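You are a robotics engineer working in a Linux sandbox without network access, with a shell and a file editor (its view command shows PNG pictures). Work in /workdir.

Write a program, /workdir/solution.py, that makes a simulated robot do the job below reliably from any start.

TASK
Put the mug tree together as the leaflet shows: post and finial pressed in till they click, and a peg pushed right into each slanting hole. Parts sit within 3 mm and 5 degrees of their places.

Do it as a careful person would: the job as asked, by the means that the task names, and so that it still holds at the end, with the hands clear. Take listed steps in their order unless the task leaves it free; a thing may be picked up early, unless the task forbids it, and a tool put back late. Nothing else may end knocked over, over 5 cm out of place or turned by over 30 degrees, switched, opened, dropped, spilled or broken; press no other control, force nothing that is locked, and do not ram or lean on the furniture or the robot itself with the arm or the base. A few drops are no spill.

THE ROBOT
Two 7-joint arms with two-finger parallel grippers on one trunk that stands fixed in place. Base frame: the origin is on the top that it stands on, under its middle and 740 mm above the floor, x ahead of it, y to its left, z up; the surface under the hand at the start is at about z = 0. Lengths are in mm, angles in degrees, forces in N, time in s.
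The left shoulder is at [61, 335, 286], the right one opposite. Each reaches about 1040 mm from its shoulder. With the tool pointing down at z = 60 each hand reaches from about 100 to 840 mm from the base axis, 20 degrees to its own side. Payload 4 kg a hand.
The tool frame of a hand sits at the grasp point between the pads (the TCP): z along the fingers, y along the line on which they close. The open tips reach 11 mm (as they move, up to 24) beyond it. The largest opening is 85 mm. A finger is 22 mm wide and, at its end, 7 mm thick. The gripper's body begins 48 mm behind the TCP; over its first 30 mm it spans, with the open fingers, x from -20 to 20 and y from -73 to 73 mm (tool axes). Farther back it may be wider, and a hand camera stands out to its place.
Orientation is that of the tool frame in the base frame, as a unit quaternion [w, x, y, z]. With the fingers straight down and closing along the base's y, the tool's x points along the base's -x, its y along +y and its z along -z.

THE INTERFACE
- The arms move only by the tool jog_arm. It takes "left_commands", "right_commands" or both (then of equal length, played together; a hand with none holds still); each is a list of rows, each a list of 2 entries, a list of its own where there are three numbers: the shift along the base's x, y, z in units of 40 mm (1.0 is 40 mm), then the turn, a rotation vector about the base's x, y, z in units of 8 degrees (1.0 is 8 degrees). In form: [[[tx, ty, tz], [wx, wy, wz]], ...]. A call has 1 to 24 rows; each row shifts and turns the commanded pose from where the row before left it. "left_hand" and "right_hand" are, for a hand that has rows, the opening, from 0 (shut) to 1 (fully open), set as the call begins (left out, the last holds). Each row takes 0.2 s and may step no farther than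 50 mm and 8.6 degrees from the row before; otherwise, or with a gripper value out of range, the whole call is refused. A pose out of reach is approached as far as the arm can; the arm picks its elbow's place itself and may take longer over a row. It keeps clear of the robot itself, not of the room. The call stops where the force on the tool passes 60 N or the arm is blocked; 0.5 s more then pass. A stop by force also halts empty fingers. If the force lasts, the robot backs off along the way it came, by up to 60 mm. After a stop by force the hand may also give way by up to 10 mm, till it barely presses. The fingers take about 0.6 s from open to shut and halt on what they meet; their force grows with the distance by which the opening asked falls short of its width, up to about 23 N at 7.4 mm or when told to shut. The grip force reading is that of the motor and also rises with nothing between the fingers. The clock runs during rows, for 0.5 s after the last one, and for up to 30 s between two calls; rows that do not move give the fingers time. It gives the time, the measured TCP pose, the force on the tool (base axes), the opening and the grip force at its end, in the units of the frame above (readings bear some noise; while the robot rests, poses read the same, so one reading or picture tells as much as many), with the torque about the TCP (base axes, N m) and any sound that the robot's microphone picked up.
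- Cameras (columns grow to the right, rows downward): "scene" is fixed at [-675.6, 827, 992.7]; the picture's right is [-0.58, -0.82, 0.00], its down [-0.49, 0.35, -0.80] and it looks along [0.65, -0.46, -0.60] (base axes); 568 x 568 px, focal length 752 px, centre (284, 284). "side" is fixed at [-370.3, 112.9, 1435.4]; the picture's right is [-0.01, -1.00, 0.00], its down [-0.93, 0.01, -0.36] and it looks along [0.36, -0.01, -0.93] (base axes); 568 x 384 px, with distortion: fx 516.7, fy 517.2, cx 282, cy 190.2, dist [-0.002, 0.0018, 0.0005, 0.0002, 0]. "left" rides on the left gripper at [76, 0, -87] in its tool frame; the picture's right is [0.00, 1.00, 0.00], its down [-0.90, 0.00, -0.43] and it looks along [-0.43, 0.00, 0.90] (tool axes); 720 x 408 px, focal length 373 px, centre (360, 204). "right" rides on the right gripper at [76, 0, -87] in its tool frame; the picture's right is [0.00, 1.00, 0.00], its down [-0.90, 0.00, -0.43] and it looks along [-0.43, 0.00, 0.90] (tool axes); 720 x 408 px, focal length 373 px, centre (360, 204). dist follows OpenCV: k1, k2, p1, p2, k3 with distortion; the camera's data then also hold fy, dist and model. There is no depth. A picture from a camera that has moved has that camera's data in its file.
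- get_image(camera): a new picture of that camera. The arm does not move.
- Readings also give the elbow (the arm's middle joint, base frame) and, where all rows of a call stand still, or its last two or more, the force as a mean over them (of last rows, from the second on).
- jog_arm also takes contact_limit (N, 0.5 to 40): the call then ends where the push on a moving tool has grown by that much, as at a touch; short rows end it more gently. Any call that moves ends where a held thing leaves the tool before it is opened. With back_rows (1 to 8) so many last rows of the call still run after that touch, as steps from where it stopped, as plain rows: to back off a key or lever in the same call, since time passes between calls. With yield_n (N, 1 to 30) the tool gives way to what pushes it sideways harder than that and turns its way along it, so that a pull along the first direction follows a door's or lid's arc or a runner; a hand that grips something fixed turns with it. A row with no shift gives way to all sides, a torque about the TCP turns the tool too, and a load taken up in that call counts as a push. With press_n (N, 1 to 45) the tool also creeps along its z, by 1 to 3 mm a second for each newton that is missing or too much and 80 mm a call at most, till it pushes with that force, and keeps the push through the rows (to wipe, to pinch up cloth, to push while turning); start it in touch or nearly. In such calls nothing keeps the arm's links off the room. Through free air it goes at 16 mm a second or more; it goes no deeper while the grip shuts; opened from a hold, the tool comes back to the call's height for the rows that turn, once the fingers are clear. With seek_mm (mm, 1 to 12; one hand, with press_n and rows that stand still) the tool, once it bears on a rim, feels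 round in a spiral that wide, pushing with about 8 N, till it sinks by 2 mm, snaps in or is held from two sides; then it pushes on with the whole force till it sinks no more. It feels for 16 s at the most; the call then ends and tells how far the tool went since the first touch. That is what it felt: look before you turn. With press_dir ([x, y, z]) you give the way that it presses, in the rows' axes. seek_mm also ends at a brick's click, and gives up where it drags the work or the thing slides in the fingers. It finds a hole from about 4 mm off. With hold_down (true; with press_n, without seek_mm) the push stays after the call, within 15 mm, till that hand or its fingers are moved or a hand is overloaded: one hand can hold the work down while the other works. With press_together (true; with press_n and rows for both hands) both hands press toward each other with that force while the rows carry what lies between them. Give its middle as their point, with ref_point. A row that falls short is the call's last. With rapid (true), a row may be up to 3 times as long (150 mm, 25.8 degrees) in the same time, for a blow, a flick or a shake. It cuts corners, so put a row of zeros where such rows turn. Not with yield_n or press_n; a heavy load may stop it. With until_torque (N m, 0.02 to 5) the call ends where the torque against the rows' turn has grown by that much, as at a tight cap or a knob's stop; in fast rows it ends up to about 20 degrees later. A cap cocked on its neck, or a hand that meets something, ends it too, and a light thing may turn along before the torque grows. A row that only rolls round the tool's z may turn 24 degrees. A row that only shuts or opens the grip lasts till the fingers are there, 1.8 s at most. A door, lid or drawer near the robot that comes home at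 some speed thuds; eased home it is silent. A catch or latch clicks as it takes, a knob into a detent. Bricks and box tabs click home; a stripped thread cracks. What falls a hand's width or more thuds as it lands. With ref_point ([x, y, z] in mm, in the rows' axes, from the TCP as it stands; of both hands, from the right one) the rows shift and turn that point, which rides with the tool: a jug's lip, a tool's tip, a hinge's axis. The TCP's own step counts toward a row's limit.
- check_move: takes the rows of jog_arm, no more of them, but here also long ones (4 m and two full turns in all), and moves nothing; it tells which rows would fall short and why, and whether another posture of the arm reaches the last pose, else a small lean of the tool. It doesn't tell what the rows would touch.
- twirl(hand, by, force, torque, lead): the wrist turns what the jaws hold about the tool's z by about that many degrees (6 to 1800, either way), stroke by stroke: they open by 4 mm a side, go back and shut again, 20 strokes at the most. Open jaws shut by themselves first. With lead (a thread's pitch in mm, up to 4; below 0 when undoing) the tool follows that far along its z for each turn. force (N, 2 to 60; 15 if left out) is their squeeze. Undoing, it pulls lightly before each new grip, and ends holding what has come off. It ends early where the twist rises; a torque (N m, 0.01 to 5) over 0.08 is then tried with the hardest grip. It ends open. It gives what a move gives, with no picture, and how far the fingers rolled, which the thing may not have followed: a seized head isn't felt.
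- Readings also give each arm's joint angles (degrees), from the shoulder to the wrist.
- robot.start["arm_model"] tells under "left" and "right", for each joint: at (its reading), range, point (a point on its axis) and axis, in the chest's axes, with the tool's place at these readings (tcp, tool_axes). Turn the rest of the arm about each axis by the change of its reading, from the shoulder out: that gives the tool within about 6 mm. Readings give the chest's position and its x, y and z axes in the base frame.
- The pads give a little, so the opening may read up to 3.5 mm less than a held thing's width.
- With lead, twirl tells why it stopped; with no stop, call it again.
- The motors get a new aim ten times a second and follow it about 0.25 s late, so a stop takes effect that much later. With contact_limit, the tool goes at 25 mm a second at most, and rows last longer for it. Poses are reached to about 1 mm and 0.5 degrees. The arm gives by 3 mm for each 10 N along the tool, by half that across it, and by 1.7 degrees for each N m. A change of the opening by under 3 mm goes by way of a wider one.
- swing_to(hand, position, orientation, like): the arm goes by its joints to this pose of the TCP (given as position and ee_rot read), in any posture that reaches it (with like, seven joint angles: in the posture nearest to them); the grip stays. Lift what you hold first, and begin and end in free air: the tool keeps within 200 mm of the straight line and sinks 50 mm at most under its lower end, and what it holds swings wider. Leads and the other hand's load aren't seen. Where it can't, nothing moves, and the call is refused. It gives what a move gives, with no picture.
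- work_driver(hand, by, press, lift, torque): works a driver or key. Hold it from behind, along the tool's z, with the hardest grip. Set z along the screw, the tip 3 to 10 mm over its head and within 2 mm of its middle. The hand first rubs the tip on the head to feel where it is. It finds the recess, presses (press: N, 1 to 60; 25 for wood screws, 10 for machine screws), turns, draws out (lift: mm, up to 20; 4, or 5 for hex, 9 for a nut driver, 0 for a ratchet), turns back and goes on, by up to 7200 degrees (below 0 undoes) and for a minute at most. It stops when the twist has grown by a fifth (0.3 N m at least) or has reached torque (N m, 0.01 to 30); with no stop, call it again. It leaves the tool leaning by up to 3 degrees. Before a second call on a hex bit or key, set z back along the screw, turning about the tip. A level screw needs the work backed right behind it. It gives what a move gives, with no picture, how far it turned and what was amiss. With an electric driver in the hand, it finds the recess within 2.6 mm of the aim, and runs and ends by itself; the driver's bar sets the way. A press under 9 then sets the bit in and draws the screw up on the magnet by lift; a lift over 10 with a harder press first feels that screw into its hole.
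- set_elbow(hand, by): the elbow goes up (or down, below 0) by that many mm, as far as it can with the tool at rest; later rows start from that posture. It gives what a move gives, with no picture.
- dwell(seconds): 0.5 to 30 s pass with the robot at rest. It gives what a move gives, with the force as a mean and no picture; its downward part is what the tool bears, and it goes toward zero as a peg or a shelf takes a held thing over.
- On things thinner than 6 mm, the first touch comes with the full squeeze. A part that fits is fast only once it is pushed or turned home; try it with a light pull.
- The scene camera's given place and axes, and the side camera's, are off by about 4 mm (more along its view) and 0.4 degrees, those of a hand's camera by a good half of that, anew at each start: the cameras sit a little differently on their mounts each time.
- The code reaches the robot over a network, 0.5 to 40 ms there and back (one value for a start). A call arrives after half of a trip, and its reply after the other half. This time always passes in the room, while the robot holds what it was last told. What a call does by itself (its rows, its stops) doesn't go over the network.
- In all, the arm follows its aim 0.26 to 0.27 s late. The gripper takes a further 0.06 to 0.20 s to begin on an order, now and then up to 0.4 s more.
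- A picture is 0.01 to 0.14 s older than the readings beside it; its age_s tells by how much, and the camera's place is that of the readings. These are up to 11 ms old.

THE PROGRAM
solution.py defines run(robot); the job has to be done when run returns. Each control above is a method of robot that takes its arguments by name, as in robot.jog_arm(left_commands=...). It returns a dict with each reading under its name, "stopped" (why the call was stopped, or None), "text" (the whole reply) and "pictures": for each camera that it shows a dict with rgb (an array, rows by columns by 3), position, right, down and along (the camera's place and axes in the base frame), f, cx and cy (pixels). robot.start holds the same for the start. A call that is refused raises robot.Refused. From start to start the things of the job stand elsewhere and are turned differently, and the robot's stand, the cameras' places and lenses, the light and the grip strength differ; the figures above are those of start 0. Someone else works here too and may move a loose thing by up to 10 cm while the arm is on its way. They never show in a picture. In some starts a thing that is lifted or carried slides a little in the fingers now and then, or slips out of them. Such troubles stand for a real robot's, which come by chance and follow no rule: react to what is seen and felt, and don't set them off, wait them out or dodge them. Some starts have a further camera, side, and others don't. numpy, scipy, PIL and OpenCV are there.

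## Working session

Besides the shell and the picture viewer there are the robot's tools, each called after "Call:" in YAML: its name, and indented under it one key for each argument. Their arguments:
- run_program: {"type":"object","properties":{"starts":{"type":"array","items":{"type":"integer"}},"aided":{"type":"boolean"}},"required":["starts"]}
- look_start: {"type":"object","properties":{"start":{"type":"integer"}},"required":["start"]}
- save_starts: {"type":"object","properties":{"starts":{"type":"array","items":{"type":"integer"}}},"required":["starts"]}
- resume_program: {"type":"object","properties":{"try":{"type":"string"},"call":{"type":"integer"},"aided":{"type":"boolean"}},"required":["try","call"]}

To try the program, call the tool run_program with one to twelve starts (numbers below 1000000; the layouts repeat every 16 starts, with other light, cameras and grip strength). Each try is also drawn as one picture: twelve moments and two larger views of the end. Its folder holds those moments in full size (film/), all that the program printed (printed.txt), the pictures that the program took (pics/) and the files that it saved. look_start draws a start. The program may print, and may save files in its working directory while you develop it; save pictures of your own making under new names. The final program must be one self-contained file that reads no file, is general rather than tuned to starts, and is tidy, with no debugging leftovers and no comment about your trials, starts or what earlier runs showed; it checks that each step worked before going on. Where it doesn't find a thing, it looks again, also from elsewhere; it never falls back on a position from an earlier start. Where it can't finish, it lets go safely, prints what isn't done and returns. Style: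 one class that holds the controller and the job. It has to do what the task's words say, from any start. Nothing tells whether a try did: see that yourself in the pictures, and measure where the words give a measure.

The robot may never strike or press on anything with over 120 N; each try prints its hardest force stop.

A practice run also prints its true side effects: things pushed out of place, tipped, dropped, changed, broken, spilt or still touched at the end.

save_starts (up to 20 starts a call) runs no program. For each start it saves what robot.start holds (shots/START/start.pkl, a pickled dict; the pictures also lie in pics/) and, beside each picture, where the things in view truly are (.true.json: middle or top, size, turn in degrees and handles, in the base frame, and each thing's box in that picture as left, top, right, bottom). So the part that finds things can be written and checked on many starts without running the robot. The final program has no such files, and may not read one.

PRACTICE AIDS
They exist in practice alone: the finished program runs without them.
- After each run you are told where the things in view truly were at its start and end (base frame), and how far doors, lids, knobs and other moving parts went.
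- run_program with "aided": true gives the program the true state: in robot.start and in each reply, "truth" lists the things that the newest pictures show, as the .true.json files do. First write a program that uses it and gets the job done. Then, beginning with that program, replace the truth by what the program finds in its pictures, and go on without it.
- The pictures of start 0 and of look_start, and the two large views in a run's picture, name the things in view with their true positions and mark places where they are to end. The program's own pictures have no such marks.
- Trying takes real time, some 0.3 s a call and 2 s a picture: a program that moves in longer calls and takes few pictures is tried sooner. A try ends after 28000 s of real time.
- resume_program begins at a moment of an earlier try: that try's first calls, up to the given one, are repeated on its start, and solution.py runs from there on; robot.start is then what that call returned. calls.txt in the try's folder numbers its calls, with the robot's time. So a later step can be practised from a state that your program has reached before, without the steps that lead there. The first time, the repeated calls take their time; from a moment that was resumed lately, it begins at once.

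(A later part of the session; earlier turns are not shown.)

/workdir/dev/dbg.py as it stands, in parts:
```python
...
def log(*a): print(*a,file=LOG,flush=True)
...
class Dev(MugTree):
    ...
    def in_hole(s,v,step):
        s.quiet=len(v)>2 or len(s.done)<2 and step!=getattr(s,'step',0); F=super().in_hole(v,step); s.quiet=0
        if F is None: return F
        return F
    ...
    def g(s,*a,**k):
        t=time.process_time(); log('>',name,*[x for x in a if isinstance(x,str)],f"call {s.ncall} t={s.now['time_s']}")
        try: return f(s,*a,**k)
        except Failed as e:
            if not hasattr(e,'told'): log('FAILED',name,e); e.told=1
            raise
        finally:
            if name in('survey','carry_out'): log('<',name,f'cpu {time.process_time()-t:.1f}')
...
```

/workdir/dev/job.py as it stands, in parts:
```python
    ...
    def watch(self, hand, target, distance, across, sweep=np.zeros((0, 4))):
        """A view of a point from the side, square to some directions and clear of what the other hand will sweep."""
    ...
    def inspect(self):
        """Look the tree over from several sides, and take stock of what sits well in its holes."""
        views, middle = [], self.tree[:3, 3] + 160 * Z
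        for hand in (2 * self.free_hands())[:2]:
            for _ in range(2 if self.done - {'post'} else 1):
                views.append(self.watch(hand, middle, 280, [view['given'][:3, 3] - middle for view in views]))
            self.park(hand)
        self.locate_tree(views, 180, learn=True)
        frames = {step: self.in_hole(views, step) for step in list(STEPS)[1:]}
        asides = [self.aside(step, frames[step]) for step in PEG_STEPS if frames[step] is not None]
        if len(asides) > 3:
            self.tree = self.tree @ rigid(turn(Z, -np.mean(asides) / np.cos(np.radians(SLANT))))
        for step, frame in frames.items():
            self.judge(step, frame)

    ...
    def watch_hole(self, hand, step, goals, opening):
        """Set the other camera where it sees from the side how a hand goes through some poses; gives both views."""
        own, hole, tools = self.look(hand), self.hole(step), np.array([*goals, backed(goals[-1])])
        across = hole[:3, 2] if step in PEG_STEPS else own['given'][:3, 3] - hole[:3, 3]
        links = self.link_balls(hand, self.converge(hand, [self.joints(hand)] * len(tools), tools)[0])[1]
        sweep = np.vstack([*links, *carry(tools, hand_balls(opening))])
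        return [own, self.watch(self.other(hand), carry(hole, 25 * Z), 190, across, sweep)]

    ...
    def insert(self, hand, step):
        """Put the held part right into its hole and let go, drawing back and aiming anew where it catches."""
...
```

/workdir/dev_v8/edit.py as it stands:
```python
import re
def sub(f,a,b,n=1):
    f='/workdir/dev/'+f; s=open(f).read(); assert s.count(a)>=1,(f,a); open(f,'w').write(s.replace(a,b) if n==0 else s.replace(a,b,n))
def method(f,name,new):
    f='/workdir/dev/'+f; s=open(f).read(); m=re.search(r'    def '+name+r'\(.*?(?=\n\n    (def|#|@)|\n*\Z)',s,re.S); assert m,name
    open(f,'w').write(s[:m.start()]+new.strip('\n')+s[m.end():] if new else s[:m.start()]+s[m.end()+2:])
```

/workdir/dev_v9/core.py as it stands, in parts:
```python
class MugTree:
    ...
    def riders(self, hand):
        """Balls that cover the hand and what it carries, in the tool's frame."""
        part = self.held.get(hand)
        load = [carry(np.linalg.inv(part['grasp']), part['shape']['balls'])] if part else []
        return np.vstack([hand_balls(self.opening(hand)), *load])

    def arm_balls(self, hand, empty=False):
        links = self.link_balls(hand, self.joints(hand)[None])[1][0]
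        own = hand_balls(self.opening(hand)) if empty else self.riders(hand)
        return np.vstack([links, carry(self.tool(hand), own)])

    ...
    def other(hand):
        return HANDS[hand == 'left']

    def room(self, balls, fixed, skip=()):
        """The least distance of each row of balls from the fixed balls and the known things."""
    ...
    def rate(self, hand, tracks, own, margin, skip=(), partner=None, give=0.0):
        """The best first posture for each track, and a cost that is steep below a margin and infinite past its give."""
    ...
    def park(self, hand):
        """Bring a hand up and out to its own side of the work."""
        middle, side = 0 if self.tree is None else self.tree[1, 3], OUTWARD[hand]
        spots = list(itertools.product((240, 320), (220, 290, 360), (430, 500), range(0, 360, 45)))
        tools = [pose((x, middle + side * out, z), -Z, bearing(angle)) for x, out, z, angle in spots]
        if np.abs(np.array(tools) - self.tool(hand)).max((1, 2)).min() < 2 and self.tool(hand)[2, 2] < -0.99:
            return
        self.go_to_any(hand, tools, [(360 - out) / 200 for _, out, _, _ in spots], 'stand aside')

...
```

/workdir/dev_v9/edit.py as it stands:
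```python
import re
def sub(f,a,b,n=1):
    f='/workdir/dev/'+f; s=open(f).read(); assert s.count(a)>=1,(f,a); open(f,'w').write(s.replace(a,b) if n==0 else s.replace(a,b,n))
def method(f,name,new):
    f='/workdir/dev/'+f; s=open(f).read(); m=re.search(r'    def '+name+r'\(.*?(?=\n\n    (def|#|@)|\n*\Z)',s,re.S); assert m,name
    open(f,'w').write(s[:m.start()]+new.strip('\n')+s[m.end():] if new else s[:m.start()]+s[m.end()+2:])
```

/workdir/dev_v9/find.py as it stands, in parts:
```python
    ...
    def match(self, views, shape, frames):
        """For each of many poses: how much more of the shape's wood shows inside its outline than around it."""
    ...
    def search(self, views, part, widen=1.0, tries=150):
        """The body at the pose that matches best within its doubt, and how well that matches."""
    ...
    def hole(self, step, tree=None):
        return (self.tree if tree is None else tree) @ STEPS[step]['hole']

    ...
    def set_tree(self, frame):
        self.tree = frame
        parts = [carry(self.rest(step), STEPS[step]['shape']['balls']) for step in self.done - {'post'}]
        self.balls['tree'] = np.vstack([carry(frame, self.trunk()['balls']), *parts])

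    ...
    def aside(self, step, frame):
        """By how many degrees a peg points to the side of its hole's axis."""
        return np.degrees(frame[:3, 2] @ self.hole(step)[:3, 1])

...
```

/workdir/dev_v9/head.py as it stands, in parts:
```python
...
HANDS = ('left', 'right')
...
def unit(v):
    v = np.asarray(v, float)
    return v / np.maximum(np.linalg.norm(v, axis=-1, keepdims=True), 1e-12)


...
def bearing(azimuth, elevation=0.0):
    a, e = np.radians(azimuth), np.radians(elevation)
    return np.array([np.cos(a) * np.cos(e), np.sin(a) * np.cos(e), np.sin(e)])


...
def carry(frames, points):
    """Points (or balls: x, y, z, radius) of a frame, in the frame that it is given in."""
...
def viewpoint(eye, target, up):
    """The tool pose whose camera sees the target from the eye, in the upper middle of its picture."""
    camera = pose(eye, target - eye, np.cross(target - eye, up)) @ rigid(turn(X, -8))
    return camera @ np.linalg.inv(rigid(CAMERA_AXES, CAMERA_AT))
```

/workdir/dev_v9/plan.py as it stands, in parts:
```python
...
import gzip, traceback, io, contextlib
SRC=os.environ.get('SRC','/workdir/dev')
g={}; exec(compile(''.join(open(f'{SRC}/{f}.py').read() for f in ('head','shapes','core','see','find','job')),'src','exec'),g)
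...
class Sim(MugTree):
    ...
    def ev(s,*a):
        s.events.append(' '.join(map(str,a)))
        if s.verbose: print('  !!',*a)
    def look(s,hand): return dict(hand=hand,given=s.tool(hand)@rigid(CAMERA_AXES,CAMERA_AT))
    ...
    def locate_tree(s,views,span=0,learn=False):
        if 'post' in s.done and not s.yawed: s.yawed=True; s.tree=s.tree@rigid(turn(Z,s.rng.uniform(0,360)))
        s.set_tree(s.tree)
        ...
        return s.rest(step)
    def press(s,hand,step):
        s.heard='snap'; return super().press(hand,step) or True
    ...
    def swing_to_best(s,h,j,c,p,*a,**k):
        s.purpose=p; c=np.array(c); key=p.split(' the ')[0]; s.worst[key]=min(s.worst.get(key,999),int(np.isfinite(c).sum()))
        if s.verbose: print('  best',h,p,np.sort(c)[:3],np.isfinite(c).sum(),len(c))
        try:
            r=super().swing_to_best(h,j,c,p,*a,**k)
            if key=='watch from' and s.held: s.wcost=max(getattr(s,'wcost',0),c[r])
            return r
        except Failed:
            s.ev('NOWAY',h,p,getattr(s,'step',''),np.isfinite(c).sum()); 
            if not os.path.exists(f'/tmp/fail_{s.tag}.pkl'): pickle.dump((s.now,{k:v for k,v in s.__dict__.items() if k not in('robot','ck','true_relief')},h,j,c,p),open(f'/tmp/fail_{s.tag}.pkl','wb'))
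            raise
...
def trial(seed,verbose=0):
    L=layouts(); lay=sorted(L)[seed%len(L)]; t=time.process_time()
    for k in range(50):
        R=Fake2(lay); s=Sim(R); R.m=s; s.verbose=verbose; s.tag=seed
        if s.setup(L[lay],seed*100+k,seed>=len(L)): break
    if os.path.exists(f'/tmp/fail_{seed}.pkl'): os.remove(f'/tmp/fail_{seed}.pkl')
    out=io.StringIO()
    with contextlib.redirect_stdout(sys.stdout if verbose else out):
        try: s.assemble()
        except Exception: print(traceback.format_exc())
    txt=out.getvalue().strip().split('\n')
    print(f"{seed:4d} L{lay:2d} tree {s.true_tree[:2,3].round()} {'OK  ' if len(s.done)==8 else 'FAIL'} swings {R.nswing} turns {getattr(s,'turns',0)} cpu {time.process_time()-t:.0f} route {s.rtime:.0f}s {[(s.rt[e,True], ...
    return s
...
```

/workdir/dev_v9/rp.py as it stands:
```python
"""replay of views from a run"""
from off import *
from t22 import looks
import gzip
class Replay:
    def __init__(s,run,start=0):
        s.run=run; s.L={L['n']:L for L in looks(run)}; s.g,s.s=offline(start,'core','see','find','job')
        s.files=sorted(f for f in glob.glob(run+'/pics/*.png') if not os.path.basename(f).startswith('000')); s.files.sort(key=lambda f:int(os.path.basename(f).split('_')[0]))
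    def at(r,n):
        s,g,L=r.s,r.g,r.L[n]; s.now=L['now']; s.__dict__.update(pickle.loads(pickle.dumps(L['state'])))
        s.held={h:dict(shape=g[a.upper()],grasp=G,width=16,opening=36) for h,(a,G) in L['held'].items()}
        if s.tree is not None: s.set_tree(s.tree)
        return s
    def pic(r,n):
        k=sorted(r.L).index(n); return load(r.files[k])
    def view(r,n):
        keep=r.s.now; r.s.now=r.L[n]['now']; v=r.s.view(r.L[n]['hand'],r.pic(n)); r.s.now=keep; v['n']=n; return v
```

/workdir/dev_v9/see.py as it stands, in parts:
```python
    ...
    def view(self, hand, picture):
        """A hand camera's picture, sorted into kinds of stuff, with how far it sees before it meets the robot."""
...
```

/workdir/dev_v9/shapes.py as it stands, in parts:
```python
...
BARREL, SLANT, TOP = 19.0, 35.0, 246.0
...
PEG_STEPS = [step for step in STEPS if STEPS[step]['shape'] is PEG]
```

```bash
cd /workdir && python3 - <<'EOF'
import sys; sys.path.insert(0,'/workdir/dev')
from edit import *
sub('core.py','(220, 290, 360), (430, 500)','(220, 290, 380, 480), (430, 500)')
sub('core.py','[(360 - out) / 200 for _, out, _, _ in spots]','[(480 - out) / 200 for _, out, _, _ in spots]')
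method('job.py','watch','''    def watch(self, hand, target, axis, distance, views, sweep=np.zeros((0, 4))):
        """A view of an axis from its side, out of line with some views and clear of what the other hand will sweep."""
        ways = np.array([bearing(angle, rise) for angle in range(0, 360, 15) for rise in (8, 20, 33, 46, 60)])
        sights = np.insert(target + np.linspace(25, distance, 16)[:, None] * ways[:, None], 3, 0, 2)
        partner = np.vstack([self.arm_balls(self.other(hand), empty=True), sweep])
        upright = np.hypot(*(target - self.tree[:3, 3])[:2]) < BARREL
        ways = ways[self.room(sights, np.vstack([partner, *map(self.stand_balls, HANDS)]), ['tree'] * int(upright)) > 8]
        earlier = np.reshape([view['given'][:3, 3] - target for view in views], (-1, 3))
        in_line = (unit(np.cross(axis, ways)) @ unit(np.cross(axis, earlier)).T) ** 6
        tools = [viewpoint(target + (distance + extra) * way, target, up) for way in ways for extra in (0, 70, 160)
                 for up in (Z, -Z, np.cross(Z, way), np.cross(way, Z))]
        penalties = (2 * (ways @ axis) ** 2 + ways[:, 2] ** 2 + 3 * in_line.sum(1))[:, None] + np.repeat((0, 0.4, 1), 4)
        joints, costs = self.rate(hand, np.array(tools)[:, None], self.riders(hand), 15, (), partner)
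        self.swing_to_best(hand, joints, costs + penalties.ravel(), 'watch from the side')
        return self.look(hand)
''')
sub('job.py',"views.append(self.watch(hand, middle, 280, [view['given'][:3, 3] - middle for view in views]))","views.append(self.watch(hand, middle, Z, 280, views))")
sub('job.py',"""        across = hole[:3, 2] if step in PEG_STEPS else own['given'][:3, 3] - hole[:3, 3]
""","")
sub('job.py',"self.watch(self.other(hand), carry(hole, 25 * Z), 190, across, sweep)","self.watch(self.other(hand), carry(hole, 25 * Z), hole[:3, 2], 190, [own], sweep)")
EOF
cd dev && python3 - <<'EOF'
s=open('plan.py').read()
s=s.replace("""            if key=='watch from' and s.held:""","""            if key in('put in','take'):
                A,B=s.arm_balls('left'),s.arm_balls('right'); d=(cdist(A[:,:3],B[:,:3])-A[:,3:]-B[:,3]).min()
                if d<25: s.ev('near',p,round(d))
            if key=='watch from' and s.held:""")
s=s.replace("""    def press(s,hand,step):""","""    def watch_hole(s,hand,step,*a):
        v=super().watch_hole(hand,step,*a); H=s.hole(step); w=[unit(x['given'][:3,3]-carry(H,25*Z)) for x in v]
        u=unit(np.cross(H[:3,2],w)); s.angles=getattr(s,'angles',[])+[(round(np.degrees(np.arccos(abs(u[0]@u[1])))),round(np.degrees(np.arccos(abs(w[1]@H[:3,2])))))]
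        return v
    def press(s,hand,step):""")
s=s.replace("""s.events[:6] or '',flush=True)""","""s.events[:6] or '',' '.join(f'{a}/{b}' for a,b in s.angles),flush=True)""")
open('plan.py','w').write(s)
EOF
mkdir -p /tmp/snap0; cp /tmp/snap/*.py /tmp/snap0/; cp head.py shapes.py core.py see.py find.py job.py /tmp/snap/
(SRC=/tmp/snap0 timeout 570 python3 plan.py l 15 31 9 11 8 3 > /tmp/pa.txt 2>&1 &) ; SRC=/tmp/snap timeout 570 python3 plan.py l 15 31 9 11 8 3 > /tmp/pb.txt 2>&1; sleep 5; cat /tmp/pa.txt; echo; cat /tmp/pb.txt
```

```text
  15 L15 tree [ 204. -442.] OK   swings 122 turns 1 cpu 60 route 6s [(73, 4), (1, 0), (0, 0)] watch 9 3.4  ['turn 1 [ 20. -35.]'] 75/70 4/88 47/79 65/74 10/67 45/66 25/89 37/70
  31 L15 tree [ 219. -397.] OK   swings 159 turns 1 cpu 63 route 7s [(91, 5), (1, 0), (0, 0)] watch 38 2.7  ['turn 1 [40.  0.]'] 90/70 22/86 49/70 30/83 41/83 89/82 74/82 53/82 88/89 46/70 50/70
   9 L 9 tree [128.  35.] OK   swings 165 turns 1 cpu 73 route 14s [(86, 21), (1, 1), (1, 0)] watch 57 3.0  ['turn 1 [40.  0.]'] 90/57 62/73 46/85 65/89 62/70 36/75 13/78 53/57 47/89 47/89
  11 L11 tree [143.  45.] OK   swings 143 turns 1 cpu 81 route 32s [(78, 57), (3, 10), (1, 1)] watch 12 3.4  ['turn 1 [40.  0.]', 'noroute right watch from the side 2s'] 60/70 84/87 47/84 16/84 56/88 32/70 86/89 88/79 66/74 53/57
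   8 L 8 tree [161.  31.] OK   swings 128 turns 1 cpu 50 route 8s [(78, 12), (0, 1), (0, 0)] watch 24 3.3  ['turn 1 [-0.  0.]'] 60/70 54/75 18/45 59/76 85/90 63/87 14/76 43/64 21/70
   3 L 3 tree [203.  57.] OK   swings 138 turns 0 cpu 55 route 9s [(77, 11), (2, 0), (0, 0)] watch 22 2.7   90/57 53/87 81/83 61/84 67/87 78/72 19/89 43/82 41/81

  15 L15 tree [ 204. -442.] OK   swings 155 turns 1 cpu 73 route 8s [(86, 7), (1, 0), (0, 0)] watch 0 4.9 ['Looking again, since the left arm finds no way to watch from the side.'] ['turn 1 [ 20. -35.]', 'NOWAY left watch from the side middle peg 2 0'] 60/70 42/87 43/79 56/83 28/54 45/66 61/56 37/82
  31 L15 tree [ 219. -397.] OK   swings 154 turns 1 cpu 65 route 7s [(92, 4), (0, 0), (0, 0)] watch 9 4.1  ['turn 1 [40.  0.]'] 75/70 59/88 24/78 69/90 60/80 46/74 17/88 53/80 72/74 44/82 71/80
   9 L 9 tree [128.  35.] OK   swings 159 turns 1 cpu 97 route 37s [(85, 55), (1, 13), (2, 1)] watch 40 2.6  ['turn 1 [40.  0.]', 'noroute left take the upper peg 1 4s'] 90/57 62/73 46/85 65/89 49/86 65/74 84/75 37/82 47/89 47/89
  11 L11 tree [143.  45.] OK   swings 158 turns 1 cpu 69 route 18s [(79, 41), (2, 3), (1, 0)] watch 12 2.6  ['turn 1 [40.  0.]'] 90/70 86/79 76/79 78/86 56/88 49/86 84/84 88/79 54/66 53/57
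   8 L 8 tree [161.  31.] OK   swings 132 turns 1 cpu 49 route 8s [(78, 15), (0, 0), (0, 0)] watch 26 2.6  ['turn 1 [-0.  0.]'] 60/70 54/75 46/78 56/76 85/83 88/85 86/73 58/85 51/57
   3 L 3 tree [203.  57.] OK   swings 166 turns 0 cpu 67 route 19s [(76, 38), (2, 1), (1, 0)] watch 26 2.2   75/70 53/87 81/83 61/84 67/87 79/89 49/89 43/82 63/89
```

```bash
cd /workdir && python3 - <<'EOF'
import sys; sys.path.insert(0,'/workdir/dev')
from edit import *
sub('job.py','''        tools = [viewpoint(target + (distance + extra) * way, target, up) for way in ways for extra in (0, 70, 160)
                 for up in (Z, -Z, np.cross(Z, way), np.cross(way, Z))]
        penalties = (2 * (ways @ axis) ** 2 + ways[:, 2] ** 2 + 3 * in_line.sum(1))[:, None] + np.repeat((0, 0.4, 1), 4)
''','''        extras = np.array([0, 70, 160, 280])
        tools = [viewpoint(target + (distance + extra) * way, target, up) for way in ways for extra in extras
                 for up in (Z, -Z, np.cross(Z, way), np.cross(way, Z))]
        penalties = (2 * (ways @ axis) ** 2 + ways[:, 2] ** 2 + 3 * in_line.sum(1))[:, None] + extras.repeat(4) / 150
''')
EOF
cd dev && cat > t53.py <<'EOF'
import os
os.environ['OMP_NUM_THREADS']=os.environ['OPENBLAS_NUM_THREADS']='1'
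from rp import *
import re,sys
def truesag(roll): return np.interp(abs(roll),[0,4,7,11,15],[3.45,3.45,3.7,4.25,4.8])
out=[]
runs=sorted(glob.glob('/workdir/runs/03[78]_*')+glob.glob('/workdir/runs/040_*'))[int(sys.argv[1])::2]
for run in runs:
    lay=int(run.split('start')[1])%16; r=Replay(run,lay); s,g=r.s,r.g; Z=g['Z']; lines=open(run+'/log.txt').read().split('\n'); cnt=0
    for i,l in enumerate(lines):
        if not l.startswith('> inspect'): continue
        end=next((j for j in range(i+1,len(lines)) if lines[j][:1] in '<>E' ),len(lines)); blk=lines[i:end]
        J={m.group(1):float(m.group(2)) for x in blk for m in [re.match(r'  judge (\w+ peg \d) .*roll (\S+)',x)] if m}
        if len(J)<6 or cnt>=3: continue
        n0=int(l.split()[3]); f=[x for x in blk if x.startswith('  fit')][0]; first=int(re.search(r'\[(\d+)',f).group(1)); ns=[n for n in sorted(r.L) if n>=first][:4]; cnt+=1
        views=[r.view(n) for n in ns]; r.at(ns[-1]); s.loose={}; s.done=set(s.done)|set(J); s.set_tree(s.tree); s.random=np.random.default_rng(0)
        t0=s.tree.copy(); s.locate_tree(views,180,learn=True); dy=np.degrees(np.arcsin((t0[:3,:3].T@s.tree[:3,0])[1])); res=[]
        for p in range(2):
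            frames={st:s.in_hole(views,st) for st in J}; a=[s.aside(st,F) for st,F in frames.items() if F is not None]
            s.tree=s.tree@g['rigid'](g['turn'](Z,-np.mean(a)/np.cos(np.radians(35))))
            res.append([np.nan if F is None else 35-np.degrees(np.arcsin(F[2,2]))-truesag(J[st]) for st,F in frames.items()])
        out.append(res); print(os.path.basename(run),n0,round(dy,1),np.round(res[0],1),np.round(res[1],1),flush=True)
o=np.array(out); print('rms',np.sqrt(np.nanmean(o**2,(0,2))),'>0.6',(abs(o)>0.6).sum((0,2)),'nan',np.isnan(o).sum((0,2)),o[:,0].size)
EOF
(timeout 560 python3 t53.py 0 > /tmp/a.txt 2>&1 &); timeout 560 python3 t53.py 1 > /tmp/b.txt 2>&1; sleep 20; cat /tmp/a.txt /tmp/b.txt
```

```text
037_start64 807 1.5 [ 0.2 -0.1  0.3  0.   0.1 -0.2] [ 0.2 -0.2  0.2  0.1  0.  -0.1]
037_start64 847 1.5 [-0.  -0.2  0.2  0.1  0.1 -0.1] [ 0.  -0.1  0.2  0.1  0.  -0.2]
037_start64 907 1.5 [ 0.1 -0.2  0.2  0.   0.  -0.1] [ 0.1 -0.3  0.2  0.1  0.  -0.1]
037_start74 770 0.0 [ 0.2  0.1  0.   0.  -0.1  0.1] [ 0.3  0.1  0.   0.1 -0.1  0. ]
037_start74 811 -1.5 [ 0.1 -0.1 -0.2  0.  -0.2 -0. ] [ 0.1  0.2 -0.1  0.1 -0.2 -0.1]
037_start74 851 -1.5 [ 0.1  0.1 -0.1  0.  -0.1  0. ] [ 0.1  0.2 -0.1  0.  -0.2 -0. ]
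038_start82 315 3.0 [ 0.3  0.1  0.1  0.2 -0.   0. ] [ 0.2 -0.1  0.1  0.2 -0.1  0. ]
038_start82 367 -3.0 [ 0.1  0.  -0.1  0.1  0.2 -0. ] [ 0.1  0.1 -0.   0.1  0.2 -0.1]
038_start85 334 1.5 [-0.1 -0.   0.6 -0.1 -0.1 -0.3] [-0.1 -0.1  0.3  0.1 -0.1 -0.3]
038_start85 386 3.0 [ 0.  -0.1  0.4  0.  -0.1 -0.3] [-0.1 -0.1  0.3  0.1 -0.1 -0.4]
038_start91 343 1.5 [ 0.  -0.1  0.1 -0.  -0.2 -0. ] [-0.  -0.2 -0.1  0.  -0.2 -0. ]
038_start91 401 -3.0 [0.1 0.  0.1 0.3 0.2 0.2] [ 0.1  0.  -0.1  0.2  0.2  0.2]
038_start91 454 1.5 [ 0.  -0.2  0.1  0.1  0.  -0.1] [-0.  -0.2  0.   0.1  0.  -0.1]
038_start95 383 3.0 [ 0.6 -0.  -0.2 -0.1 -0.  -0.1] [ 0.  -0.1 -0.2 -0.1  0.  -0.1]
038_start95 434 1.5 [-0.3 -0.1 -0.1 -0.1 -0.4  0. ] [-0.2 -0.2 -0.1 -0.1 -0.4  0. ]
038_start95 481 -3.0 [ 3.2 -0.1 -0.1 -0.1 -0.2 -0. ] [-0.2 -0.2  0.  -0.1 -0.3  0. ]
040_start57 567 -3.0 [ 0.2  0.2 -0.2 -0.   0.1  0.2] [ 0.2  0.3 -0.1 -0.1  0.1  0.2]
040_start57 608 1.5 [ 0.1  0.4  0.  -0.2  0.1  0.2] [ 0.1  0.4  0.1 -0.2  0.1  0.2]
040_start57 659 3.0 [-0.   0.5  0.  -0.   0.1  0.1] [ 0.   0.5 -0.1  0.1  0.2  0.1]
040_start75 307 3.0 [ 0.   0.1  0.2  0.1  0.1 -0.1] [-0.   0.1  0.1  0.   0.1 -0.1]
040_start75 346 -3.0 [-0.  -0.1  0.2  0.2  0.2 -0.3] [-0.  -0.1  0.2  0.1  0.2 -0.2]
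040_start75 399 3.0 [-0.   0.1  0.1 -0.   0.1 -0.1] [ 0.   0.1  0.2  0.   0.  -0.1]
040_start86 322 1.5 [ 0.1  0.2 -0.1 -0.1 -0.2 -0.1] [ 0.2  0.2 -0.1  0.   0.1 -0.1]
040_start86 373 -1.5 [ 0.   0.2 -0.2  0.1 -0.1 -0. ] [ 0.1  0.2 -0.2  0.  -0.   0. ]
040_start94 320 1.5 [-0.3  0.1 -0.2  0.2 -0.   0.2] [-0.2  0.1 -0.1  0.1 -0.   0.2]
040_start94 374 -0.0 [-0.  -0.1 -0.1  0.1 -0.1  0.2] [-0.1 -0.1 -0.1  0.1 -0.1  0.3]
rms [0.3  0.15] >0.6 [2 0] nan [0 0] 156
037_start67 1023 0.0 [-0.  -0.   0.2 -0.2 -0.1  0.2] [-0.  -0.1  0.2 -0.2  0.2  0.2]
037_start67 1087 -3.0 [-0.1 -0.2  0.1  0.1  0.1  0. ] [-0.2 -0.2  0.1  0.1  0.1 -0. ]
037_start67 1151 -3.0 [-0.1  0.  -0.  -0.  -0.  -0.1] [ 0.  -0.  -0.  -0.  -0.  -0.1]
037_start76 864 -0.0 [ 0.  -0.2 -0.4 -0.2 -0.  -0. ] [ 0.  -0.1 -0.4 -0.3 -0.1  0. ]
037_start76 1014 -0.0 [ 0.  -0.2 -0.1 -0.3  0.  -0.1] [ 0.1 -0.2 -0.2 -0.3  0.  -0.2]
038_start83 340 -3.0 [ 0.3 -0.3  0.2 -0.1  0.2 -0.1] [ 0.3 -0.3  0.2 -0.1  0.2 -0.2]
038_start83 392 3.0 [ 0.2 -0.1  0.5  0.1 -0.1 -0.2] [ 0.2 -0.1  0.3  0.1 -0.  -0.2]
038_start83 429 -3.0 [-0.  -0.2 -0.3  0.1  0.2 -0.1] [-0.  -0.2  0.2  0.1  0.2 -0.2]
038_start93 324 1.5 [ 0.2 -0.  -0.1  0.1 -0.   0.1] [ 0.4 -0.  -0.1  0.1 -0.   0.1]
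038_start93 379 1.5 [ 0.  -0.2 -0.1  0.1 -0.   0.2] [ 0.  -0.  -0.1  0.1  0.   0.2]
038_start99 313 1.5 [-0.1  0.  -0.2  0.   0.1 -0. ] [-0.2  0.  -0.2  0.   0.1 -0. ]
038_start99 365 3.0 [-0.1  0.3  0.1  0.  -0.  -0.1] [-0.1  0.1  0.1  0.  -0.1 -0.1]
040_start73 379 -4.5 [ 0.3 -0.1  0.2  0.1  0.3  0.2] [ 0.3 -0.1  0.1  0.   0.1  0.3]
040_start73 422 -3.0 [ 0.2 -0.1  0.4  0.   0.1  0.5] [ 0.2 -0.   0.3  0.   0.2  0.6]
040_start73 479 -3.0 [0.1 0.2 0.3 0.3 0.1 0.3] [0.1 0.1 0.3 0.4 0.3 0.4]
040_start79 574 -4.5 [ 0.8  0.1  0.1 -0.1 -0.2 -0. ] [-0.2 -0.3  0.2 -0.2 -0.2  0. ]
040_start79 631 -3.0 [ 0.6 -0.6  0.1 -0.2 -0.2 -0. ] [ 0.  -0.6  0.1 -0.2 -0.2  0. ]
040_start79 666 -3.0 [ 1.3 -0.3  0.1 -0.1 -0.3  0. ] [-0.5 -0.7  0.1 -0.2 -0.3  0. ]
040_start88 323 -1.5 [ 0.3 -0.2  0.2 -0.2 -0.1 -0.1] [ 0.2 -0.2  0.2 -0.1 -0.1 -0.2]
040_start88 378 0.0 [ 0.   0.  -0.  -0.2 -0.1  0. ] [-0.  -0.   0.  -0.2 -0.1  0.1]
040_start97 353 1.5 [ 0.   0.1  0.  -0.1  0.2  0.4] [-0.1  0.1  0.  -0.2  0.3  0.4]
040_start97 403 3.0 [-0.2  0.2  0.1 -0.2  0.   0.2] [-0.   0.1  0.1 -0.2 -0.   0.2]
rms [0.23 0.2 ] >0.6 [4 3] nan [0 0] 132
```

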